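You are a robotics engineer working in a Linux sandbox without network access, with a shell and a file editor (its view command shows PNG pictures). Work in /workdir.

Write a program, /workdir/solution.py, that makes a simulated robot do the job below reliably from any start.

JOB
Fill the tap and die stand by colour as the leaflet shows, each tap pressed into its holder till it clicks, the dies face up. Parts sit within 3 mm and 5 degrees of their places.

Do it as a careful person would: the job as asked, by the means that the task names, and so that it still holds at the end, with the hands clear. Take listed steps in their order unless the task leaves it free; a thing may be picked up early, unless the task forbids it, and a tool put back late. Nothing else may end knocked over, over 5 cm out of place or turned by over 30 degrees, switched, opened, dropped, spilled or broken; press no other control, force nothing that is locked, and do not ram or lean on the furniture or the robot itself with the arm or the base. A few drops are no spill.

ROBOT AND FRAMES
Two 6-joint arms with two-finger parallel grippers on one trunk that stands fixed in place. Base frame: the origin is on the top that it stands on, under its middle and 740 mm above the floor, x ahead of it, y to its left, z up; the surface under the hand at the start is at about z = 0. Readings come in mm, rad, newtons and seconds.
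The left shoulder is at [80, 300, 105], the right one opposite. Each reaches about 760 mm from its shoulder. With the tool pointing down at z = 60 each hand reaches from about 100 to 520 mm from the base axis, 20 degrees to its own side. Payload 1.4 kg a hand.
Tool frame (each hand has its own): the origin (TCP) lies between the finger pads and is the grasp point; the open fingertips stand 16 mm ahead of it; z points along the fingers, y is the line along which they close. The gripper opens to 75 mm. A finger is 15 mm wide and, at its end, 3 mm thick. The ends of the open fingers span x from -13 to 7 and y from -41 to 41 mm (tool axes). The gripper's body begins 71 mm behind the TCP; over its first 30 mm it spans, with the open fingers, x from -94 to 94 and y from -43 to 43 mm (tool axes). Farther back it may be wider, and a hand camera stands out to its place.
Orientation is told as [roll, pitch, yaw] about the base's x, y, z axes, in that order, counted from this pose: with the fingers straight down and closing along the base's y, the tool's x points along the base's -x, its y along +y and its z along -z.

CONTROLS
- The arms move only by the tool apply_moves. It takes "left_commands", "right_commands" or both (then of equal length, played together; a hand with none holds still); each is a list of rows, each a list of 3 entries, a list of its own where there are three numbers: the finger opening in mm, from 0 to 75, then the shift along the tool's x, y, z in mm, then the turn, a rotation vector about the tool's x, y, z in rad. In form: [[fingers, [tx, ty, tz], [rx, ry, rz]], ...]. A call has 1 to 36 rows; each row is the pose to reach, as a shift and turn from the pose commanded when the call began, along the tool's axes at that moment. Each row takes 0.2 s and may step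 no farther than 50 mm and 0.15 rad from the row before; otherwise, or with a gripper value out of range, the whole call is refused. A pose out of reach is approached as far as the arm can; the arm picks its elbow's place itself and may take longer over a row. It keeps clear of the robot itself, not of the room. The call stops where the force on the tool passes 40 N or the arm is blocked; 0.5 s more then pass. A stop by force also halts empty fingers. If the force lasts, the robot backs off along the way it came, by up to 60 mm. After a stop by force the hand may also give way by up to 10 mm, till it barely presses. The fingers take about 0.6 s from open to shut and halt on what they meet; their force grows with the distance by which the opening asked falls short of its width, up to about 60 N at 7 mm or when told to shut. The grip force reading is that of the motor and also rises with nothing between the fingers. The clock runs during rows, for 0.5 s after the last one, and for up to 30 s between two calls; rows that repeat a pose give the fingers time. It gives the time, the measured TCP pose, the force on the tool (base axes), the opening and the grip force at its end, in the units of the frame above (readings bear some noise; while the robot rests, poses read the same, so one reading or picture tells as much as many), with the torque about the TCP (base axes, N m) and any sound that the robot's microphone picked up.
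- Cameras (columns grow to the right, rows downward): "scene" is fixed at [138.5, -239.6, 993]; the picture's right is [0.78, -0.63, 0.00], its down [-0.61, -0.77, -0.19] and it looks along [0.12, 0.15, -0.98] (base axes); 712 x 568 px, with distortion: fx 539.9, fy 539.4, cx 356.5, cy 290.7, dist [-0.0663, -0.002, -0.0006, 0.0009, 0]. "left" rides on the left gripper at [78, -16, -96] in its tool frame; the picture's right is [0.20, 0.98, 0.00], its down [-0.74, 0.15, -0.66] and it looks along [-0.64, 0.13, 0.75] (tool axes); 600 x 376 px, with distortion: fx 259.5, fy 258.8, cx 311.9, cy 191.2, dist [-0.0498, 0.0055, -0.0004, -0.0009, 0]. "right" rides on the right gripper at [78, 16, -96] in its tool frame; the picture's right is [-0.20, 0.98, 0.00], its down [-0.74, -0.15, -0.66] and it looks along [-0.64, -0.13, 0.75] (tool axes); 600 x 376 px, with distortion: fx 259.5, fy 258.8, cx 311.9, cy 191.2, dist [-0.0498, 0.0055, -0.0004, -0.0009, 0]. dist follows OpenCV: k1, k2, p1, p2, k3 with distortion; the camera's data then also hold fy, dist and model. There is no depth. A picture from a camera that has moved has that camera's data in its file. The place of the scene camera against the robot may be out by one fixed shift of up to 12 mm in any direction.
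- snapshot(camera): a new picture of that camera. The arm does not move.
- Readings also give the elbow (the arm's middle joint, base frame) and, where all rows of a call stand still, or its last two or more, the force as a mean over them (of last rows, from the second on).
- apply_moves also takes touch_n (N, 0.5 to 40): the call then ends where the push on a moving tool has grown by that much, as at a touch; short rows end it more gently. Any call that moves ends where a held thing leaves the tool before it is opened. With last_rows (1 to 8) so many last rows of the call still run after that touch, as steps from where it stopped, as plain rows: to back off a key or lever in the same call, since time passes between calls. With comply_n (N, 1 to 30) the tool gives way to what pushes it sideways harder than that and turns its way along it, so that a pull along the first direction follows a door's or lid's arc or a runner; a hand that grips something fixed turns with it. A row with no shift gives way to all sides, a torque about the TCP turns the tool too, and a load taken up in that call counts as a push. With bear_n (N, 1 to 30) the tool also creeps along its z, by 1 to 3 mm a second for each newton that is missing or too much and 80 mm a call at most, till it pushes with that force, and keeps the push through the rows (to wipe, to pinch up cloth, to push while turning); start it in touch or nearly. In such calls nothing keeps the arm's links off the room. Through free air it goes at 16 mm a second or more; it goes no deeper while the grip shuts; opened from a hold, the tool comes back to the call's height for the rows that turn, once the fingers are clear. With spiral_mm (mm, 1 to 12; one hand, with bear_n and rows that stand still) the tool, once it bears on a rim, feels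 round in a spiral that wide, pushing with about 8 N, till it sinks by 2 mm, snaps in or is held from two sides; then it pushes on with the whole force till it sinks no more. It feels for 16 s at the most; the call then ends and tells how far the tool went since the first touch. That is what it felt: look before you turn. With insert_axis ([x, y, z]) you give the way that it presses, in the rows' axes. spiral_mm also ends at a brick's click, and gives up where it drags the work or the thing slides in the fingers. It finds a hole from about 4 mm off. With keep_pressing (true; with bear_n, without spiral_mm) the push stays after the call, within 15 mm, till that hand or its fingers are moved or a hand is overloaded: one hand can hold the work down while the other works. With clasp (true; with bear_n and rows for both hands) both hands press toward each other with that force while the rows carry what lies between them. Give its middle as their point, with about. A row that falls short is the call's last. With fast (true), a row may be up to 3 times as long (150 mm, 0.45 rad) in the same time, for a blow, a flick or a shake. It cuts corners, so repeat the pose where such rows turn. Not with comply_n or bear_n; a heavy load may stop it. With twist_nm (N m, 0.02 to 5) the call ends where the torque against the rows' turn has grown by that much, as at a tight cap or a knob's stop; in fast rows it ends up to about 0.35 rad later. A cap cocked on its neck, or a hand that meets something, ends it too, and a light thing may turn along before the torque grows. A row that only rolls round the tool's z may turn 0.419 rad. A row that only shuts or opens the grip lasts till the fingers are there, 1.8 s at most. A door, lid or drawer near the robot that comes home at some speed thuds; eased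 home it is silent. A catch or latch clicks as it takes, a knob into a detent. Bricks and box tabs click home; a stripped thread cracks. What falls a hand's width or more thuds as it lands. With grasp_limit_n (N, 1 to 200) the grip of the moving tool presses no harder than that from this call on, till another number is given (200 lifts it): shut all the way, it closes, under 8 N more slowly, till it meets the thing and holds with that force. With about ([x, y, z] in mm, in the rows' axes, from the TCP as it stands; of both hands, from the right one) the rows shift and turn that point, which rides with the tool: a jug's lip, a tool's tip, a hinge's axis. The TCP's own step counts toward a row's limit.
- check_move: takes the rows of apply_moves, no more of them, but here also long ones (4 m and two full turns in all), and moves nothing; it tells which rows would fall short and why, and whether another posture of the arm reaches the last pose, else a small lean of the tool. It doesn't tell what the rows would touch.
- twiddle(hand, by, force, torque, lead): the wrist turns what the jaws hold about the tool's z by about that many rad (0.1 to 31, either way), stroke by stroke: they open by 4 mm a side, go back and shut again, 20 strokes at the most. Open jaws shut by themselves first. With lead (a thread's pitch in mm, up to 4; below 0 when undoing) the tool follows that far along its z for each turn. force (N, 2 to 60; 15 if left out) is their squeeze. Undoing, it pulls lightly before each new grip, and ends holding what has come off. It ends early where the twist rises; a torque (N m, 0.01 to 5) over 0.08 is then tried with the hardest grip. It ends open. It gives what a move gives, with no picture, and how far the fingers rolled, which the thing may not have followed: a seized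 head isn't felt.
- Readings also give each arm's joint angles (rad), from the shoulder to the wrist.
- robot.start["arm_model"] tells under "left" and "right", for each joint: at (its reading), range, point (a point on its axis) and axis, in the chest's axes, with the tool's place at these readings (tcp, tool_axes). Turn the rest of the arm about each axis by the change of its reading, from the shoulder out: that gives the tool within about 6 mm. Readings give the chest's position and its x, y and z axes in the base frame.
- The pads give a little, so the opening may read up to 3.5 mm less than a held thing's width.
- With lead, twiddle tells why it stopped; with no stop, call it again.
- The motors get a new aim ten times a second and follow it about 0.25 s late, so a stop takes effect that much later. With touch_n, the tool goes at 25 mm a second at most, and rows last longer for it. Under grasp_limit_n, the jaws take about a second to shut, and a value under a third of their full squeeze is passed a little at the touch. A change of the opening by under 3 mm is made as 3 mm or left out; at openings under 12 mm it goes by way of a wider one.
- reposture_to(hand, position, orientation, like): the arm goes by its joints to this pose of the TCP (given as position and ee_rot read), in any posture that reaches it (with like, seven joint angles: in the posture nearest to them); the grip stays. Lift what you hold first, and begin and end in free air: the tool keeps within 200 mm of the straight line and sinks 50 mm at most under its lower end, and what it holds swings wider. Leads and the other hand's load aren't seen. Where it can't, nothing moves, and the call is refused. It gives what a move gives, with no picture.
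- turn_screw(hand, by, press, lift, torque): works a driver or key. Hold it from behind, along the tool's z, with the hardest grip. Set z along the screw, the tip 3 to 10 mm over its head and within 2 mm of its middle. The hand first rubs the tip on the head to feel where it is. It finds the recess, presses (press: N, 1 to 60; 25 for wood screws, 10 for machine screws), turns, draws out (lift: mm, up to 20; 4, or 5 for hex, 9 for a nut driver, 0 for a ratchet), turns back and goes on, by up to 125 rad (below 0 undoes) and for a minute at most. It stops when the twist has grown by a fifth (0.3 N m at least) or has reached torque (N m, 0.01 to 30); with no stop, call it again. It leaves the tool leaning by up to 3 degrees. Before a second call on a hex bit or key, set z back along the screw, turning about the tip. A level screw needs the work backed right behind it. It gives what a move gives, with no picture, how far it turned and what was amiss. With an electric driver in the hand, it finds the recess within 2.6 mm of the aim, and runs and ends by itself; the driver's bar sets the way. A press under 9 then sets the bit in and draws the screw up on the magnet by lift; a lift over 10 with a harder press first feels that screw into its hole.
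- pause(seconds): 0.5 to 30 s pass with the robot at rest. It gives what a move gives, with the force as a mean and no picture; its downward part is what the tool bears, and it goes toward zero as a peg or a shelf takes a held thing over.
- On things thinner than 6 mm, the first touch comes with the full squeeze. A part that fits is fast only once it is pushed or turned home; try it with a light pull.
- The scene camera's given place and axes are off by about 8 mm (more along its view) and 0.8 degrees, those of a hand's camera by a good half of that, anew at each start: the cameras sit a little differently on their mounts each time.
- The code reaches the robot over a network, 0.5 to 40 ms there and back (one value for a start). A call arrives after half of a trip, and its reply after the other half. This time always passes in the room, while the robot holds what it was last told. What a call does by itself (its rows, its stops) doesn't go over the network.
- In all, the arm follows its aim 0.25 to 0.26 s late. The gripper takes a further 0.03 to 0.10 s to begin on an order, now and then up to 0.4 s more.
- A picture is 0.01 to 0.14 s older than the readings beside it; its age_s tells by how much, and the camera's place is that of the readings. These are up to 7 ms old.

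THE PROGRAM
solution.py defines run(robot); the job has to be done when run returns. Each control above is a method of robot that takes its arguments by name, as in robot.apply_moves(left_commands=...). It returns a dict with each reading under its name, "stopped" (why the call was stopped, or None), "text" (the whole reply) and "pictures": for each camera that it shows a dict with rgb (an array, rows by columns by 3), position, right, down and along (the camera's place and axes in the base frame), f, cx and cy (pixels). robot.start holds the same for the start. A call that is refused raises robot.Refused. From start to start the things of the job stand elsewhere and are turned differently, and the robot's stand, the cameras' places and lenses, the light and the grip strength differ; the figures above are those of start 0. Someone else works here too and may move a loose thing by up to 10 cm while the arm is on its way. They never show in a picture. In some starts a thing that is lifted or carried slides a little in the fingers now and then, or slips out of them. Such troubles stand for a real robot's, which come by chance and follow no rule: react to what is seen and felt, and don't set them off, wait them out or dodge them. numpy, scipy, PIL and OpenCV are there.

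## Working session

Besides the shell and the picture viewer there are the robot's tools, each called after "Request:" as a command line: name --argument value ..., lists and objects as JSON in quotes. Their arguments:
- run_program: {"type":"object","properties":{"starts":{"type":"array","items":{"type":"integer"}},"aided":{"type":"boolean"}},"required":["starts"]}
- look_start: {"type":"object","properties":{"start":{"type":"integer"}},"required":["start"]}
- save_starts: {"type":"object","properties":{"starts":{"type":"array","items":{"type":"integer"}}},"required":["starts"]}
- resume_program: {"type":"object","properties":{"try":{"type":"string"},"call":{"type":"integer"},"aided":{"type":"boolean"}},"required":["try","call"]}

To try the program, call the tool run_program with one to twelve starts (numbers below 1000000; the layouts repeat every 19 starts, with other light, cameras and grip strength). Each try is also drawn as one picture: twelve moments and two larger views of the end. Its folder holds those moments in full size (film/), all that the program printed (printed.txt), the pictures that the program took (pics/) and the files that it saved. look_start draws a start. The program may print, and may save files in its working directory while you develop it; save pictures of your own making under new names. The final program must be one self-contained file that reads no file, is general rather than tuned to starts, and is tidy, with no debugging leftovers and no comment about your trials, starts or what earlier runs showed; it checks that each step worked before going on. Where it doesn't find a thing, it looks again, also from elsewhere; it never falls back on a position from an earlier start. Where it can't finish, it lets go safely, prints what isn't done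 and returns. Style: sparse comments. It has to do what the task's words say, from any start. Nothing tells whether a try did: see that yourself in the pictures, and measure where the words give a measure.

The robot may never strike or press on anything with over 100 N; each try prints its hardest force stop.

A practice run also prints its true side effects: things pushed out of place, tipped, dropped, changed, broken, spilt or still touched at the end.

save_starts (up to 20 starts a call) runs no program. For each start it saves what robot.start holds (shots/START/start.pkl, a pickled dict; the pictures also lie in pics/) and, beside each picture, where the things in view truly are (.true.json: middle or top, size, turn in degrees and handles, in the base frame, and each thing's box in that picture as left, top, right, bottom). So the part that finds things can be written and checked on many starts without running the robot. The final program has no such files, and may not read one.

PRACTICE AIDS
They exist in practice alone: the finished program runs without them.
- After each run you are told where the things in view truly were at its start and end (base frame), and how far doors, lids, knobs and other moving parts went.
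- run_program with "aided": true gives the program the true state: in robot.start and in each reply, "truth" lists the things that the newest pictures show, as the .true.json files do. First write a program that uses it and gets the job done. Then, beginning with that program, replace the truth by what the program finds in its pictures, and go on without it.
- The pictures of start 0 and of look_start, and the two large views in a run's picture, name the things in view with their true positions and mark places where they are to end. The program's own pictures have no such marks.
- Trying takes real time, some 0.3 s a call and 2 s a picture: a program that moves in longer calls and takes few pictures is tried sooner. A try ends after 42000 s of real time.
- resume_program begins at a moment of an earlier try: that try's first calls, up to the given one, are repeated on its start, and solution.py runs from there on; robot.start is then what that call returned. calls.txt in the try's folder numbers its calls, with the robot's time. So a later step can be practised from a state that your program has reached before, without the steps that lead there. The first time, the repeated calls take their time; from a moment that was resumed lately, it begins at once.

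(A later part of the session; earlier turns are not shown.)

```bash
cd /workdir && wc -l src/*.py && cat src/a_geom.py src/c_arm.py
```

```text
   177 src/a_geom.py
   511 src/b_vision.py
   337 src/c_arm.py
    65 src/d_space.py
   290 src/e_bench.py
   243 src/f_plan.py
   503 src/g_job.py
  2126 total
import contextlib
import copy
import functools
import itertools

import cv2
import numpy as np
from scipy import ndimage
from scipy.sparse.csgraph import dijkstra
from scipy.spatial.transform import Rotation

UP = np.array([0.0, 0.0, 1.0])
DOWN = np.diag([-1.0, 1.0, -1.0])
COLOURS = ("yellow", "red", "green", "blue")


class Snag(Exception):
    """A step did not go as planned."""


# ---------------------------------------------------------------- geometry

def unit(v):
    return v / np.maximum(np.linalg.norm(v, axis=-1, keepdims=True), 1e-9)


def cross(a, b):
    a, b = np.asarray(a), np.asarray(b)
    return a[..., [1, 2, 0]] * b[..., [2, 0, 1]] - a[..., [2, 0, 1]] * b[..., [1, 2, 0]]


def norm(v):
    return np.linalg.norm(v, axis=-1)


def rot(v):
    return cv2.Rodrigues(np.asarray(v, float))[0]


def rotvec(R):
    return Rotation.from_matrix(R).as_rotvec()


def pose(R=None, p=(0, 0, 0)):
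    T = np.eye(4)
    if R is not None:
        T[:3, :3] = R
    T[:3, 3] = p
    return T


def inv(T):
    return pose(T[:3, :3].T, -T[:3, :3].T @ T[:3, 3])


def at(T, P):
    return np.asarray(P, float) @ T[:3, :3].T + T[:3, 3]


def shifted(T, d):
    return pose(T[:3, :3], T[:3, 3] + d)


def nudged(T, x):
    return T @ pose(rot(x[:3]), x[3:6])


def flat(x, y, z=0.0, yaw=0.0):
    return pose(rot(UP * yaw), (x, y, z))


def tool_rot(yaw, tilt):
    """Fingers closing level, leaning by tilt towards the heading yaw."""
    return rot(UP * yaw) @ rot([0, -tilt, 0]) @ DOWN


def turn_onto(a, b):
    c = cross(a, b)
    return rot(unit(c) * np.arctan2(np.linalg.norm(c), a @ b))


def angle(a, b):
    return np.degrees(np.arctan2(np.linalg.norm(cross(a, b)), a @ b))


def between(A, B, f):
    return pose(rot(rotvec(B[:3, :3] @ A[:3, :3].T) * f) @ A[:3, :3], A[:3, 3] * (1 - f) + B[:3, 3] * f)


def frame(y, z):
    x = unit(cross(y, z))
    return np.c_[x, cross(z, x), z]


def upright(T):
    return T[2, 2] > 0.7


def lying(T):
    return abs(T[2, 2]) <= 0.7


JOINTS = [0, 1, 3, 4, 5, 6]


class Chain:
    """Kinematics of one arm, referred to its upright posture."""
    ZERO = np.array([0, 0, 0, 0, np.pi / 2, 0])
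    lean = np.eye(4)

    def __init__(self, model, chest):
        self.limits = np.array(model["range"])[JOINTS]
        self.zero = np.array(model["at"])[JOINTS]
        self.point = np.array(model["point"])[JOINTS] + chest
        self.axis = unit(np.array(model["axis"])[JOINTS])
        self.tool = pose(Rotation.from_matrix(np.array(model["tool_axes"]).T).as_matrix(), model["tcp"] + chest)
        tool, self.point, axis = self.links(self.ZERO)
        self.zero, self.axis, self.tool = self.ZERO, np.round(axis), pose(None, tool[:3, 3])
        self.base = self.point[0, :2].copy()
        self.point[:, 1] = self.tool[1, 3] = self.base[1]
        self.wrist = np.array([self.point[5, 0], self.base[1], self.point[4, 2]])

    def links(self, q):
        T, points, axes = self.lean, [], []
        for p, a, turn in zip(self.point, self.axis, q - self.zero):
            points.append(at(T, p))
            axes.append(T[:3, :3] @ a)
            R = rot(a * turn)
            T = T @ pose(R, p - R @ p)
        return T @ self.tool, np.array(points), np.array(axes)

    def frames(self, Q):
        """Each link's displacement from the upright posture, for many postures at once."""
        T, out = self.lean, []
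        for p, a, turn in zip(self.point, self.axis, (Q - self.zero).T):
            K, M = cross(np.eye(3), a), np.tile(np.eye(4), (len(Q), 1, 1))
            M[:, :3, :3] += np.sin(turn)[:, None, None] * K + (1 - np.cos(turn))[:, None, None] * (K @ K)
            M[:, :3, 3] = p - M[:, :3, :3] @ p
            T = T @ M
            out.append(T)
        return out

    def fk(self, q):
        return self.links(q)[0]

    def jacobian(self, q, point=(0, 0, 0)):
        T, points, axes = self.links(q)
        return np.vstack([cross(axes, at(T, point) - points).T, axes.T])

    def ik(self, T):
        T = inv(self.lean) @ T
        R, P = T[:3, :3], self.point
        W = T[:3, 3] - R @ (self.tool[:3, 3] - self.wrist)
        heading = np.arctan2(W[1] - self.base[1], W[0] - self.base[0])
        R = rot(-UP * heading) @ R
        pitch = np.arctan2(R[0, 2], R[2, 2]) % (2 * np.pi)
        swing, roll = -np.arcsin(np.clip(R[1, 2], -1, 1)), np.arctan2(R[1, 0], R[1, 1])
        upper, fore, hand = (complex(d[2], d[0]) for d in (P[2] - P[1], P[3] - P[2], self.wrist - P[3]))
        goal = complex(W[2] - P[1, 2], np.hypot(*(W[:2] - self.base)) - P[1, 0] + P[0, 0]) - hand * np.exp(1j * pitch)
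        c = (abs(goal) ** 2 - abs(upper) ** 2 - abs(fore) ** 2) / (2 * abs(upper) * abs(fore))
        if abs(c) > 1:
            return None
        elbow = np.arccos(c) - np.angle(fore / upper)
        shoulder = np.angle(goal / (upper + fore * np.exp(1j * elbow)))
        return self.ZERO + np.array([heading * self.axis[0, 2], shoulder, elbow, pitch - shoulder - elbow,
                                     swing * self.axis[4, 0], roll * self.axis[5, 2]])

    def margin(self, q):
        return -1.0 if q is None else min((q - self.limits[:, 0]).min(), (self.limits[:, 1] - q).min())

    def weight(self, q):
        """Rough gravity torque on each joint, N m."""
        T, points, axes = self.links(q)
        masses = ((1, 1.2, points[1:3].mean(0)), (2, 1.0, points[2:4].mean(0)), (3, 0.45, points[4]),
                  (5, 0.9, at(T, (-35, 0, -100))))
        lever = np.array([sum(m * (p - points[j]) for last, m, p in masses if last >= j) for j in range(6)])
        return -9.81e-3 * (lever[:, 1] * axes[:, 0] - lever[:, 0] * axes[:, 1])


# ---------------------------------------------------------------- the arms

class Camera:
    """The fixed camera, with the error of its given pose."""

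    def __init__(self):
        self.x = np.zeros(6)
        self.mean, self.info = np.zeros(6), np.diag(1 / np.array([0.012] * 3 + [9, 9, 14]) ** 2)

    def camera(self, state):
        return nudged(state, self.x)

    def sensitivity(self, state, p):
        return rigid_sensitivity(self.camera(state), p)


def rigid_sensitivity(T, p):
    """Turn, and shift at p, per turn and shift along the axes of T."""
    R = T[:3, :3]
    return np.block([[R, np.zeros((3, 3))], [cross(R.T, p - T[:3, 3]).T, R]])


class Hand:
    """Where a hand truly is: joint offsets, sag, backlash, the camera's seat and the base's lean, learnt from pictures."""
    SPREAD = np.array([0.03] * 6 + [0.002, 0.002, 0.01, 0.01, 0.01, 0.01] + [0.003] + [0.008] * 3 + [4, 4, 6] + [0.004, 0.007, 0.001, 1.5, 2, 1.5])

    def __init__(self, start, side):
        self.side = side
        self.chain, self.motors = (Chain(start["arm_model"][side], np.array(start["chest position"], float)) for _ in range(2))
        self.mean, self.info = np.zeros(25), np.diag(1 / self.SPREAD ** 2)
        self.mean[[1, 20]] = 0.012, -0.018
        self.x = self.mean.copy()
        reading = pose(Rotation.from_euler("xyz", start[side + "_ee_rot"]).as_matrix() @ DOWN, start[side + "_position"])
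        self.seat = inv(reading) @ View(start["pictures"][side]).T

    @property
    def x(self):
        return self._x

    @x.setter
    def x(self, x):
        base = flat(*self.chain.base)
        self._x, self.chain.lean = x, nudged(base, x[19:]) @ inv(base)

    @property
    def mount(self):
        return nudged(self.seat, self.x[13:19])

    def terms(self, q, way):
        weight = self.chain.weight(q)
        return np.c_[np.eye(6), np.diag(weight - (0, 4, 5, 0, 0, 0)), np.clip(weight / 0.05 - np.multiply(way, (1, 0, 0, 0, 0, 1)), -1, 1)]

    def true_joints(self, q, way):
        return q + self.terms(q, way) @ self.x[:13]

    def camera(self, state):
        return self.chain.fk(self.true_joints(*state)) @ self.mount

    def sensitivity(self, state, p):
        T, points, axes = self.chain.links(self.true_joints(*state))
        joints = np.vstack([axes.T, cross(axes, p - points).T])
        return np.c_[joints @ self.terms(*state), rigid_sensitivity(T @ self.mount, p), rigid_sensitivity(flat(*self.chain.base), p)]

    def fit_mount(self, views):
        """Finds the camera's seat from the fingers' outline in pictures, given as (view, gap)."""
        info, x = np.diag(1 / self.SPREAD[13:19] ** 2), np.zeros(6)
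        for view, gap in views:
            keep, view.T, view.open = (view.T, view.open), nudged(self.seat, x), np.ones_like(view.open)
            cov = np.linalg.inv(info)
            reach = 3 * np.sqrt(cov[3, 3]) + 1
            shifts = np.vstack([disc(reach, 0.8) + UP * z * reach for z in (-1, -0.5, 0, 0.5, 1)]) @ view.T[:3, :3].T
            S = rigid_sensitivity(view.T, np.zeros(3))
            fit = Fit(view, Fingers(gap), best_shift(view, Fingers(gap), np.eye(4), shifts), S @ cov @ S.T * 4)
            if fit.support > 0.45:
                seen = inv(self.seat) @ inv(fit.T) @ view.T
                gain = S.T @ fit.info @ S
                x = np.linalg.solve(info + gain, info @ x + gain @ np.r_[rotvec(seen[:3, :3]), seen[:3, 3]])
                info = info + gain
            view.T, view.open = keep
        self.x[13:19] = self.mean[13:19] = x
        self.info[13:19, 13:19] = info

    def mask(self, view, gap):
        for hull in Fingers(gap).hulls():
            uv = np.clip(view.project(hull, self.mount), -2000, 2000)
            cv2.fillConvexPoly(view.open, cv2.convexHull(uv.round().astype(np.int32)), 0)
        view.open = cv2.erode(view.open, np.ones((7, 7), np.uint8))


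class Arm(Hand):
    """Moves one arm in joint space, leading each joint by its friction and by the load."""
    STIFFNESS = np.array([80, 80, 80, 10, 10, 10]) * 1e3
    FRICTION = np.array([6, 13, 17, 14, 12, 17]) * 1e-3
    BREAKAWAY = np.array([13, 33, 26, 25, 20, 18]) * 1e-3
    SCATTER = np.array([2.5, 4, 4.5, 2, 1.5, 2]) * 1e-3
    LINK_BALLS, UPPER_BALLS, BODY_BALLS = 8, 12, 21

    def __init__(self, robot, side):
        super().__init__(robot.start, side)
        self.robot, self.opening, self.load, self.clicked = robot, 75.0, None, False
        self.stick, self.kick = self.FRICTION.copy(), np.tile(self.BREAKAWAY, (2, 1))
        self.way, self.doubt = np.zeros(6), np.ones(6)
        self.read(robot.start)
        self.aim = self.q.copy()

    def read(self, reply):
        q = np.array(reply[self.side + "_joint angles"])[JOINTS]
        T = self.motors.fk(q)
        R = Rotation.from_euler("xyz", reply[self.side + "_ee_rot"]).as_matrix() @ DOWN
        w = 1 / np.array([0.15] * 3 + [8e-4] * 3)
        miss = np.r_[reply[self.side + "_position"] - T[:3, 3], rotvec(R @ T[:3, :3].T)] * w
        A = self.motors.jacobian(q) * w[:, None]
        self.q = q + np.linalg.solve(A.T @ A + np.eye(6) / 7e-4 ** 2, A.T @ miss)
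        self.gap, self.reply = reply[self.side + "_finger_gap"], reply
        self.clicked = self.clicked or any(word in str(reply.get("heard")) for word in ("snap", "click"))
        remark(reply)  #D

    @property
    def posture(self):
        return self.true_joints(self.q, self.way)

    @property
    def T(self):
        return self.chain.fk(self.posture)

    def lookout(self, heading, radius, z, turn, tilt):
        heading, turn = -np.sign(self.chain.base[1]) * np.radians([heading, turn])
        p = self.chain.base + radius * np.array([np.cos(heading), np.sin(heading)])
        return pose(tool_rot(heading + turn, np.radians(tilt)), (*p, z))

    @property
    def parking(self):
        return self.lookout(-5, 190, 185, 0, 10)

    def readings_for(self, q):
        return q - self.terms(q, 0) @ self.x[:13]

    def spring(self, q, force, point):
        """The lead of the joints' aims that makes a point of the tool exert a force."""
        return self.chain.jacobian(q, point)[:3].T @ force / self.STIFFNESS

    def sag(self, q):
        return 0 if self.load is None else self.spring(q, UP * self.load[0], self.load[1])

    def send(self, aims):
        limits = self.motors.limits
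        aims = np.clip(aims, limits[:, 0] + 0.002, limits[:, 1] - 0.002)
        poses = [self.motors.fk(self.aim)]
        for T in map(self.motors.fk, aims):
            last = poses[-1]
            n = int(max(norm(T[:3, 3] - last[:3, 3]) / 48, norm(rotvec(T[:3, :3] @ last[:3, :3].T)) / 0.14)) + 1
            poses += [between(last, T, (i + 1) / n) for i in range(n)]
        for i in range(0, len(poses) - 1, 36):
            steps = [inv(poses[i]) @ T for T in poses[i + 1:i + 37]]
            rows = [[self.opening, D[:3, 3].tolist(), rotvec(D[:3, :3]).tolist()] for D in steps]
            try:
                self.read(self.robot.apply_moves(**{self.side + "_commands": rows}))
            except self.robot.Refused:
                raise Snag("the move was refused")
            if self.reply["stopped"] or "out of reach" in self.reply["text"]:
                self.aim, self.doubt = self.q + self.sag(self.q), np.ones(6)
                raise Snag("the arm was stopped")
        self.aim = aims[-1]
        if self.load and self.gap < 3:
            raise Snag("the part slipped out")

    def follow(self, path, free=True):
        """Leads the joints along a path of readings; in free air, what they then lack corrects the leads."""
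        last = turn = self.q
        way, rub, aims = np.zeros(6), np.zeros(6), []
        for q in path:
            moving, sign = np.abs(q - last) > 3e-4, np.sign(q - last)
            turn = np.where(moving & (sign * way < 0), last, turn)
            way, rub = np.where(moving, sign, way), np.where(moving, sign * self.stick, rub)
            last = np.where(moving, q, last)
            aims.append(last + rub + self.sag(q))
        self.send(aims + aims[-1:])
        moved = (self.q - turn) * way > 4e-3
        self.way = np.where(moved, way, self.way)
        if free:
            surplus = (self.aim - self.q - self.sag(self.q) - way * self.stick) * moved
            self.aim = self.aim - (0.3 + 0.55 * self.doubt) * surplus
            self.stick = np.clip(self.stick + 0.1 * np.clip(surplus * way, -0.01, 0.01), 0.5 * self.FRICTION, 1.7 * self.FRICTION)
            self.doubt = np.where(moved, 0.55 * self.doubt, self.doubt)

    def run(self, corners):
        """Goes through true postures along straight lines in joint space, easing into each."""
        last, path = self.q, []
        for q in map(self.readings_for, corners):
            length = max(np.abs(q - last).max() / 0.11, norm(self.chain.fk(last)[:3, 3] - self.chain.fk(q)[:3, 3]) / 32)
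            f = np.linspace(0, 1, int(length * 1.25) + 3)[1:]
            path += [last + (q - last) * x for x in 0.5 * f + 0.5 * np.sin(f * np.pi / 2)]
            last = q
        self.follow(path)

    def slide(self, T, step=12.0, free=True):
        """Goes to a true pose along a straight line, as far as it is within reach."""
        A = self.T
        n = int(max(norm(A[:3, 3] - T[:3, 3]) / step, norm(rotvec(A[:3, :3] @ T[:3, :3].T)) / 0.08)) + 1
        path = list(itertools.takewhile(lambda q: q is not None, (self.chain.ik(between(A, T, f)) for f in np.linspace(0, 1, n + 1))))
        if len(path) > 1:
            self.follow([self.q + self.readings_for(q) - self.readings_for(path[0]) for q in path[1:]], free)

    def pulse(self, step):
        """Brief pulls move joints by less than the jump with which they break loose under a steady one."""
        q, way = self.q, np.sign(step)
        rest, index = q + self.sag(q), ((way > 0).astype(int), np.arange(6))
        self.send([rest + way * self.kick[index] + step / 0.8, rest + step])
        gone = (self.q - q) * way
        lack = np.abs(step) - gone + 0.004 * (gone < 0.25 * np.abs(step))
        self.kick[index] += 0.7 * np.abs(way) * np.clip(lack, -0.01, 0.01)
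        self.kick = np.clip(self.kick, 0.3 * self.BREAKAWAY, 2.2 * self.BREAKAWAY)

    def settle(self, point, goal, sideways, upward, along=UP, tries=5):
        """Brings a point of the tool near a goal, moving as few joints as will do; errors are measured across `along`."""
        W = np.array([[1, 0, -along[0] / along[2]], [0, 1, -along[1] / along[2]], [0, 0, sideways / upward]])
        misses = []
        for _ in range(tries):
            miss, J = W @ (goal - at(self.T, point)), W @ self.chain.jacobian(self.posture, point)[:3]
            misses.append(max(norm(miss[:2]), abs(miss[2])))
            if misses[-1] < sideways or len(misses) > 2 and min(misses) > max(2.5, 0.8 * misses[0]):
                break
            choices = []
            for joints in (list(c) for n in (1, 2, 3) for c in itertools.combinations(range(5), n)):
                A, step = J[:, joints], np.zeros(6)
                step[joints] = np.linalg.solve(A.T @ A + np.eye(len(joints)) * 30 ** 2, A.T @ miss)
                scatter = ((A * self.SCATTER[joints]) ** 2).sum()
                choices.append((norm(miss - J @ step) ** 2 + norm(30 * step) ** 2 + 0.5 * scatter, step))
            step = min(choices, key=lambda c: c[0])[1]
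            q = self.q  #D
            if np.abs(step).max() > 0.025:
                self.follow([self.q + step])
            else:
                self.pulse(step)
            say("    pulse", miss, step * 1e3, (self.q - q) * 1e3)  #D

    def descent(self, point):
        """The way a point of the tool goes when the shoulder alone moves, per millimetre of height."""
        way = self.chain.jacobian(self.posture, point)[:3, 1]
        return way / way[2]

    def dip(self, point, z):
        """Lowers a point of the tool to a height by the shoulder alone; what it meets is touched lightly."""
        lever = self.chain.jacobian(self.posture, point)[2, 1]
        self.follow([self.q + np.eye(6)[1] * (z - at(self.T, point)[2]) / lever], free=False)

    def press(self, point, first, last):
        """Changes a downward push at a point of the tool smoothly between two forces."""
        forces = np.linspace(first, last, int(abs(last - first) / 3.5) + 2)[1:]
        self.send([self.q + self.spring(self.q, -UP * force, point) for force in np.r_[forces, last]])

    def grip(self, opening):
        self.opening = float(np.clip(opening, 0, 75))
        self.send([self.aim] * 2)

    def balls(self, Q, gap, held=None):
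        """Spheres that cover the arm, for each true posture: the held part first, then fingers, hand and links."""
        side = np.sign(self.seat[1, 3])
        hand = Fingers(gap).balls() + [(x, y, -82, 22) for x in (-73, -44, -15) for y in (-24, 0, 24)]
        hand += [(85, 17 * side, -104, 20), (52, 11 * side, -111, 13), (20, 5 * side, -116, 13), (-44, 0, -120, 38)]
        if held:
            shape, T = held
            hand = [(*at(T, p[:3]), p[3]) for p in cover(shape)] + hand
        P, frames, hand = self.chain.point, self.chain.frames(Q), np.array(hand, float)
        groups = [(5, at(self.chain.tool, hand[:, :3])), (3, np.array([P[4] - (21, 0, 0), self.chain.wrist])), (2, np.linspace(P[3], P[2], 6))]
        centres = [p @ frames[j][:, :3, :3].transpose(0, 2, 1) + frames[j][:, None, :3, 3] for j, p in groups]
        return np.concatenate(centres, 1), np.r_[hand[:, 3], [40] * self.LINK_BALLS]

    def bones(self, Q):
        """The base column and the upper arm as capsules."""
        P, frames = self.chain.point, self.chain.frames(Q)
        shoulder, elbow = (frames[1][:, :3, :3] @ P[j] + frames[1][:, :3, 3] for j in (1, 2))
        return [(np.tile(P[0] * (1, 1, 0), (len(Q), 1)), shoulder, 52), (shoulder, elbow, 36)]


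def cover(shape):
    balls = []
    for r, z0, z1 in shape.solids:
        size = min(r, (z1 - z0) / 2)
        turns = np.arange(8) * np.pi / 4 if r > size + 2 else [0]
        balls += [((r - size) * np.cos(a), (r - size) * np.sin(a), z, size)
                  for z in np.linspace(z0 + size, z1 - size, int((z1 - z0) / 2 / size)) for a in turns]
    return balls


class Thing:
    """A shape at the place where it rests."""

    def __init__(self, shape, T):
        self.shape, self.T = shape, T


class Sighting:
    """A thing's pose as one picture gave it, relative to the camera."""
    FLOOR = np.array([0.004] * 3 + [0.5] * 3)

    def __init__(self, thing, fit):
        self.source, self.state, self.thing = fit.view.source, fit.view.state, thing
        self.relative = inv(fit.camera) @ fit.T
        if isinstance(thing.shape, Stand):
            self.info = np.linalg.inv(np.linalg.inv(fit.info + np.diag([1e-2] * 3 + [1e-4] * 3)) + np.diag(self.FLOOR ** 2))
        else:
            self.info = np.zeros((6, 6))
            self.info[3:, 3:] = np.linalg.inv(np.linalg.inv(fit.info[3:, 3:] * 0.5 + np.eye(3) * 1e-4) + np.eye(3) * 0.8 ** 2)


def adjust(sightings, rounds=5):
    """Refits the cameras' errors and the things' places on the bench to all sightings."""
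    sources = list({id(s.source): s.source for s in sightings}.values())
    things = list({id(s.thing): s.thing for s in sightings}.values())
    edges_at = np.cumsum([0] + [len(s.x) for s in sources] + [3] * len(things))
    span = {id(o): slice(a, b) for o, a, b in zip(sources + things, edges_at, edges_at[1:])}
    for turn in range(rounds):
        H, g = np.eye(edges_at[-1]) * 1e-6, np.zeros(edges_at[-1])
        for s in sources:
            i = span[id(s)]
            H[i, i] += s.info
            g[i] += s.info @ (s.x - s.mean)
        for s in sightings:
            seen, T = s.source.camera(s.state) @ s.relative, s.thing.T
            back = np.kron(np.eye(2), seen[:3, :3].T)
            e = back @ np.r_[rotvec(seen[:3, :3] @ T[:3, :3].T), seen[:3, 3] - T[:3, 3]]
            A = np.zeros((6, len(g)))
            A[:, span[id(s.source)]] = back @ s.source.sensitivity(s.state, seen[:3, 3])
            A[:, span[id(s.thing)]] = -back[:, [3, 4, 2]]
            s.miss, s.error = e, np.sqrt(e @ s.info @ e)
            W = s.info / (1 + (s.error / (4 + 30 * 0.3 ** turn * (rounds > 3))) ** 2)
            H += A.T @ W @ A
            g += A.T @ W @ e
        step = -np.linalg.solve(H, g)
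        for s in sources:
            s.x = s.x + step[span[id(s)]]
        for t in things:
            dx, dy, yaw = step[span[id(t)]]
            t.T = pose(rot(UP * yaw * isinstance(t.shape, Stand)) @ t.T[:3, :3], t.T[:3, 3] + (dx, dy, 0))
```

```bash
cd /workdir && cat src/f_plan.py src/d_space.py
```

```text
# ---------------------------------------------------------------- planning

class Move:
    """One way to carry a part: the arm, its grasp and the part's pose in the hand, and where the part is put."""

    def __init__(self, cost, arm, grasp, held, target):
        self.cost, self.arm, self.grasp, self.held, self.target = cost, arm, grasp, held, target


def opening(shape):
    return 2 * shape.radius + 18


def backed(T, distance):
    return shifted(T, -distance * T[:3, 2])


class Planner:
    TILTS = np.radians([-42, -37, -30, -20, -10, 0, 10, 20, 27, 32, 36, 40, 44, 48])
    TURNS = np.radians([0] + [s * a for a in range(12, 121, 12) for s in (1, -1)])
    LEVERS = np.array([420, 420, 330, 230, 190, 100])
    APPROACH, HOVER = 45.0, 14.0

    def __init__(self, bench):
        self.bench, self.random = bench, np.random.default_rng(0)
        self.failed, self.known = [], {}

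    def clearance(self, arm, Q, gap, held=None, skip=(), onto=None):
        """For each posture, the distances to things around and to what lies beneath; at a grasp, the other arm is parked."""
        bench, hand = self.bench, np.s_[:, :-Arm.LINK_BALLS]
        C, r = arm.balls(Q, gap, held)
        near = np.minimum(bench.ground.distance(C), norm(C[..., :2]) - 45 - r)
        for shape, thing in bench.things.items():
            if shape not in skip:
                close = (norm(C[..., :2] - thing.T[:2, 3]) < shape.height + 90) & (C[..., 2] < 240)
                near[close] = np.minimum(near[close], part_distance(C[close], shape, thing.T))
        if bench.rack is not None:
            near = np.minimum(near, box_distance(C, bench.rack, bench.RACK_HALF, bench.RACK_HEIGHT))
        for a, b, radius in arm.bones(Q):
            near[hand] = np.minimum(near[hand], line_distance(C[hand], a, b) - radius + 6)
        for other in bench.arms:
            if other is not arm:
                q = other.chain.ik(other.parking) if onto else other.posture
                centres, radii = other.balls(q[None], 75)
                for p, radius in zip(centres[0, -Arm.UPPER_BALLS:], radii[-Arm.UPPER_BALLS:] + 25):
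                    near = np.minimum(near, norm(C - p) - radius)
                near = np.minimum(near, norm(C - at(other.chain.fk(q), (-25, 0, -35))) - 95)
                for a, b, radius in other.bones(q[None]):
                    near = np.minimum(near, line_distance(C, a, b) - radius)
        table, stand = C[..., 2] + (0 if onto else -30), box_distance(C, bench.stand.T, Stand.half, Stand.height)
        if onto:
            (stand if onto == "stand" else table)[:, :-Arm.BODY_BALLS] += 15
        return (near - r).min(1), (np.minimum(table, stand) - r).min(1)

    def costs(self, arm, lines, gap, skip, onto):
        """What each line of tool poses costs: infinite where it is out of reach or touches something."""
        costs, reached, Q = np.full(len(lines), np.inf), [], []
        for i, line in enumerate(lines):
            postures = list(itertools.takewhile(lambda q: q is not None, map(arm.chain.ik, line)))
            margin = min(map(arm.chain.margin, postures)) if len(postures) == len(line) else 0
            if margin > 0.06:
                q = postures[0]
                swing = (14 if onto == "stand" else 2) * (q[4] - np.pi / 2) ** 2
                costs[i] = 10 * np.exp(-margin / 0.08) + 0.8 * q[5] ** 2 + swing + 10 * np.exp(-q[2] / 0.3)
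                reached.append(i)
                Q += postures
        if reached:
            clear = np.minimum(*self.clearance(arm, np.array(Q), gap, None, skip, onto)).reshape(len(reached), -1).min(1)
            costs[reached] += np.where(clear > 1, 50 * np.exp(-np.maximum(clear, 0) / 5), np.inf)
        return costs

    def lift(self, shape, T):
        """How far a part has to rise to be free of its seat."""
        seated = upright(T) and (self.bench.on_stand(T[:3, 3]) or isinstance(shape, Tap))
        return shape.depth + self.HOVER if seated else self.HOVER

    def line(self, shape, T, G):
        """The tool's poses round a grasp G of a part at T: there, on the way in, and lifted."""
        raised = shifted(G, UP * self.lift(shape, T))
        return [G, raised, backed(G, self.APPROACH / 3), backed(G, self.APPROACH * 2 / 3), backed(G, self.APPROACH)]

    def hidden(self, shape, T, eyes):
        """What it costs that other parts stand between each eye and a part."""
        mark = at(T, UP * shape.mark)
        P, room = mark + (eyes - mark)[:, None] * np.linspace(0.15, 0.85, 12)[:, None], np.full(len(eyes), 100.0)
        for other, where in self.bench.others(shape):
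            if norm(where[:2, 3] - mark[:2]) < 150:
                room = np.minimum(room, part_distance(P, other, where).min(1))
        return 4 * ramp(room, 9, 1)

    def best_line(self, arm, shape, T, tool_pose):
        """The cheapest of the tool's poses at a part, over all headings that its lie allows."""
        onto = "stand" if self.bench.on_stand(T[:3, 3]) else "table"

        def price(yaws):
            poses = [tool_pose(yaw) for yaw in yaws]
            costs = self.costs(arm, [self.line(shape, T, G) for G in poses], opening(shape), [shape], onto)
            costs += self.hidden(shape, T, np.array([(backed(G, back) @ arm.mount)[:3, 3] for G in poses for back in (0, 30)])).reshape(-1, 2).sum(1)
            for G in self.failed:
                costs += [40 * np.exp(-norm(rotvec(G[:3, :3].T @ H[:3, :3])) / 0.2 - norm((G - H)[:3, 3]) / 20) for H in poses]
            return costs.min(), yaws[costs.argmin()]

        if lying(T):
            cost, yaw = price(np.arctan2(T[1, 2], T[0, 2]) + np.array([0, np.pi]))
        else:
            d = T[:2, 3] - arm.chain.base
            cost, yaw = price(np.arctan2(d[1], d[0]) + self.TURNS)
            if 5 < cost < np.inf:
                cost, yaw = price(yaw + np.radians([0, -8, -4, 4, 8]))
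        return cost, tool_pose(yaw)

    def grasps(self, arm, shape, T):
        """The best grasp for each tilt."""
        key = arm.side, T.tobytes()
            self.known[key] = []
            for tilt in self.TILTS if norm(T[:2, 3] - arm.chain.base) < 720 else ():
                p = shape.hold(T, tilt)
                cost, G = self.best_line(arm, shape, T, lambda yaw: pose(tool_rot(yaw, tilt), p) @ pose(None, -PAD))
                if np.isfinite(cost):
                    self.known[key].append((cost + 2 * (tilt - 0.2) ** 2, G))
        return sorted(self.known[key], key=lambda g: g[0])

    def placing(self, arm, shape, held, target):
        """The best tool pose that puts a held part on the target, with the fingers closing level."""
        on_stand, axis = self.bench.on_stand(target[:3, 3]), held[:3, 2]
        tilt = np.arctan2(-axis[0], -axis[2])
        if upright(target) and abs(tilt) > 1.15:
            return np.inf, None
        # On the open bench, a part that is set down a little aslant rights itself.
        lean = (np.clip(tilt, -0.65, 0.8) - tilt) * (upright(target) and not on_stand)
        grip = inv(pose(frame((0, 1, 0), rot([0, lean, 0]) @ axis), held[:3, 3]))

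        def tool_pose(yaw):
            return pose(frame((-np.sin(yaw), np.cos(yaw), 0), target[:3, 2]), target[:3, 3] + UP * shape.radius * abs(lean)) @ grip

        cost, G = self.best_line(arm, shape, target, tool_pose)
        return cost + 500 * lean ** 2 + ((14 if tilt > 0 else 28) * tilt ** 2 + 40 * tilt ** 4) * on_stand, G

    def direct(self, shape, T, target, limit=np.inf):
        best = Move(limit, None, None, None, target)
        for arm in self.bench.arms:
            if norm(target[:2, 3] - arm.chain.base) < 680:
                for cost, G in self.grasps(arm, shape, T):
                    if cost < best.cost:
                        cost += self.placing(arm, shape, inv(G) @ T, target)[0]
                        if cost < best.cost:
                            best = Move(cost, arm, G, inv(G) @ T, target)
        return best

    def free_spots(self, shape, count=6):
        """Clear places on the bench between the arms, where a part can be set down for a new grasp."""
        bench = self.bench
        P = np.mgrid[90:480:15, -330:260:15, 20:21].reshape(3, -1).T.astype(float)
        room = np.minimum(bench.ground.distance(P), bench.room(P, shape))
        reach = np.array([norm(P[:, :2] - arm.chain.base) for arm in bench.arms])
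        merit = np.minimum(room, 75) - 0.15 * np.maximum(reach - 400, 0).sum(0) - 0.5 * np.maximum(220 - reach, 0).sum(0)
        spots = []
        for p in P[np.argsort(-merit)][np.sort(-merit) < 0][:400]:
            if len(spots) < count and all(norm(p[:2] - s[:2, 3]) > 50 for s in spots):
                spots.append(flat(*p[:2]))
        return [s for s in spots if room[np.argmin(norm(P[:, :2] - s[:2, 3]))] > shape.radius + 12]

    def cheapest(self, shape, T, stations):
        """The best move to any station; these are given with the cost of going on from them."""
        best = Move(np.inf, None, None, None, None)
        for onward, target in sorted(stations, key=lambda s: s[0]):
            if onward + 1 < best.cost:
                move = self.direct(shape, T, target, best.cost - onward)
                if move.arm:
                    best, move.cost = move, move.cost + onward
        return best

    def choose(self, shape):
        """The next move for a part: home if that is safe, else to a place and a lie from which it gets there."""
        T, stations, self.known = self.bench.things[shape].T, [(0, self.bench.home(shape))], {}
        best = self.cheapest(shape, T, stations)
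        if best.cost > 9:
            spots = self.free_spots(shape)
            if not isinstance(shape, Tap):
                stations += [(self.cheapest(shape, spot, stations).cost + 4, spot) for spot in spots]
                best = self.cheapest(shape, T, stations)
            if not upright(T) and best.cost > 25:
                lies = [shape.laid(*spot[:3, 3], yaw, shape.sags[0]) for spot in spots for yaw in np.arange(12) * np.pi / 6]
                nearest = sorted(stations, key=lambda s: s[0])[:3]
                best = self.cheapest(shape, T, stations + [(self.cheapest(shape, lie, nearest).cost + 12, lie) for lie in lies])
        return best

    def spare(self, arm, shape, held):
        """A free place where a held part can be set down."""
        spots = self.free_spots(shape)
        lies = [shape.laid(*spot[:3, 3], yaw, shape.sags[0]) for spot in spots for yaw in np.arange(6) * np.pi / 3]
        return min(spots + lies, key=lambda T: self.placing(arm, shape, held, T)[0] + 100 * lying(T), default=None)

    def vantages(self, arm, point, slopes, distances, turns=(0, 20, -20, 45, -45)):
        """Clear tool poses from which an arm's camera sees a point."""
        d = point[:2] - arm.chain.base
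        for distance, slope, turn in itertools.product(distances, np.radians(slopes), np.radians(turns)):
            heading = np.arctan2(d[1], d[0]) + turn
            R, ray = tool_rot(heading, 1.2 - slope), rot(UP * heading) @ (np.cos(slope), 0, -np.sin(slope))
            T = pose(R, point - distance * ray - R @ arm.mount[:3, 3])
            q = arm.chain.ik(T)
            if arm.chain.margin(q) > 0.1 and np.min(self.clearance(arm, q[None], 75)) > 22:
                yield T

    def route(self, arm, goal, gap, held=None):
        """Corner postures of a clear way to a goal posture, or None; the room that it wants grows with the distance from its ends."""
        nodes, limits = np.array([arm.posture, goal]), arm.chain.limits
        ends = np.array(self.clearance(arm, nodes, gap, held)) - 2

        def lacking(Q):
            wanted = np.minimum((ends[:, None] + 0.12 * norm((Q[:, None] - nodes[:2]) * self.LEVERS)).min(2), 24)
            clear = np.hstack([self.clearance(arm, part, gap, held) for part in np.array_split(Q, len(Q) // 2000 + 1)])
            return (wanted - clear).max(0) + 100 * (clear[0] < min(3, ends[0].min()))

        lack = np.full((2, 2), np.nan)
        for count in (0, 25, 60, 150, 300):
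            if count:
                f = self.random.uniform(-0.2, 1.2, (6 * count, 1)).clip(0, 1)
                Q = nodes[0] + f * (goal - nodes[0])
                Q += (arm.chain.ik(arm.lookout(0, 260, 210, 0, 15)) - Q) * self.random.uniform(-0.7, 1, f.shape).clip(0) * (0, 1, 1, 1, 1, 0)
                Q += self.random.normal(0, self.random.uniform(0.05, 0.45, f.shape) * (0.4, 1, 1, 1, 0.5, 0.7))
                Q = np.clip(Q, limits[:, 0] + 0.1, limits[:, 1] - 0.1)
                nodes = np.vstack([nodes, Q[lacking(Q) < 0][:count]])
                lack = np.pad(lack, (0, len(nodes) - len(lack)), constant_values=np.nan)
            lengths = norm((nodes[:, None] - nodes) * self.LEVERS)
            linked = lengths <= np.sort(lengths, 1)[:, min(7, len(nodes) - 1), None]
            linked[:2] |= lengths[:2] < (np.inf if count < 100 else 300)
            i, j = np.nonzero(np.triu((linked | linked.T) & np.isnan(lack), 1))
            if len(i):
                steps = (lengths[i, j] / 14).astype(int) + 2
                along = lacking(np.vstack([np.linspace(nodes[a], nodes[b], n) for a, b, n in zip(i, j, steps)]))
                lack[i, j] = lack[j, i] = np.maximum.reduceat(along, np.cumsum(steps) - steps).clip(0)
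            before = dijkstra(np.where(lack < 14, lengths + 60 + 100 * lack, 0), indices=1, return_predecessors=True)[1]
            way = [0]
            while before[way[-1]] >= 0:
                way.append(before[way[-1]])
            self.worst = lack[way[:-1], way[1:]].max() if way[1:] else 100  #D
            if way[1:] and lack[way[:-1], way[1:]].max() <= count / 22:
                return nodes[way[1:]]
        return None


# ---------------------------------------------------------------- free space

class Ground:
    """Heights of whatever stands about unrecognised, from where pictures show bare bench."""
    CELL, TALL = 5.0, 400.0

    def __init__(self):
        self.grid = np.stack(np.meshgrid(np.arange(-60, 780, self.CELL), np.arange(-780, 660, self.CELL), indexing="ij"), -1)
        self.top, self.field = np.full(self.grid.shape[:2], self.TALL), None

    def carve(self, view):
        bare = cv2.morphologyEx((view.maps[TABLE] > 0.6).astype(np.uint8) & view.open, cv2.MORPH_OPEN, np.ones((5, 5), np.uint8))
        bare = cv2.erode(bare, np.ones((3, 3), np.uint8))
        for z in range(0, 150, 10):
            i, j = np.nonzero(self.top > z)
            P = np.c_[self.grid[i, j], np.full(len(i), z)]
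            uv, d = view.project(P), P - view.eye
            ahead, far = d @ view.T[:3, 2], np.linalg.norm(d, axis=1)
            ok = view.sees(uv) & (ahead > 0.55 * far) & (-d[:, 2] > 0.35 * far) & (view.focal[0] > 0.42 * ahead)
            ok[ok] = bare[tuple(uv[ok].round().astype(int).T[::-1])] > 0
            self.top[i[ok], j[ok]] = z
        self.field = None

    def explain(self, T, half, rounding, height=0):
        """Clears the footprint of something that is known by its shape."""
        inside = norm(np.maximum(np.abs((self.grid - T[:2, 3]) @ T[:2, :2]) - half, 0)) < rounding
        self.top[inside] = np.minimum(self.top[inside], height)
        self.field = None

    def near_bare(self, P, reach=35):
        far = ndimage.distance_transform_edt(ndimage.grey_closing(self.top, 3) > 0) * self.CELL
        return ndimage.map_coordinates(far, np.moveaxis((P[..., :2] - self.grid[0, 0]) / self.CELL, -1, 0), order=0, mode="nearest") < reach

    def distance(self, P):
        if self.field is None:
            top = ndimage.grey_closing(ndimage.grey_opening(self.top, 2), 3)
            # The tall things ahead are the leaflets, which lean back.
            for i in np.nonzero(self.grid[:, 0, 0] > 400)[0]:
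                top[i] = np.where(top[i] < self.TALL, top[i], np.minimum(np.maximum(top[i - 1], 15) + 2.3 * self.CELL, top[i]))
            levels = np.arange(0, 300, self.CELL)
            self.field = (ndimage.distance_transform_edt(levels >= top[..., None]) * self.CELL - self.CELL / 2).astype(np.float32)
        index = np.moveaxis((P - (*self.grid[0, 0], 0)) / self.CELL, -1, 0)
        return ndimage.map_coordinates(self.field, index, order=1, mode="nearest")


def box_distance(P, T, half, height):
    d = np.abs(at(inv(T), P) - UP * height / 2) - (*half, height / 2)
    return np.linalg.norm(np.maximum(d, 0), axis=-1) + np.minimum(d.max(-1), 0)


def part_distance(P, shape, T):
    local = at(inv(T), P)
    r, best = np.hypot(local[..., 0], local[..., 1]), np.inf
    for radius, z0, z1 in shape.solids:
        a, b = r - radius, np.abs(local[..., 2] - (z0 + z1) / 2) - (z1 - z0) / 2
        best = np.minimum(best, np.hypot(np.maximum(a, 0), np.maximum(b, 0)) + np.minimum(np.maximum(a, b), 0))
    return best


def line_distance(P, a, b):
    d = (b - a)[:, None]
    f = np.clip(((P - a[:, None]) * d).sum(-1) / (d * d).sum(-1), 0, 1)
    return np.linalg.norm(P - a[:, None] - f[..., None] * d, axis=-1)
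```

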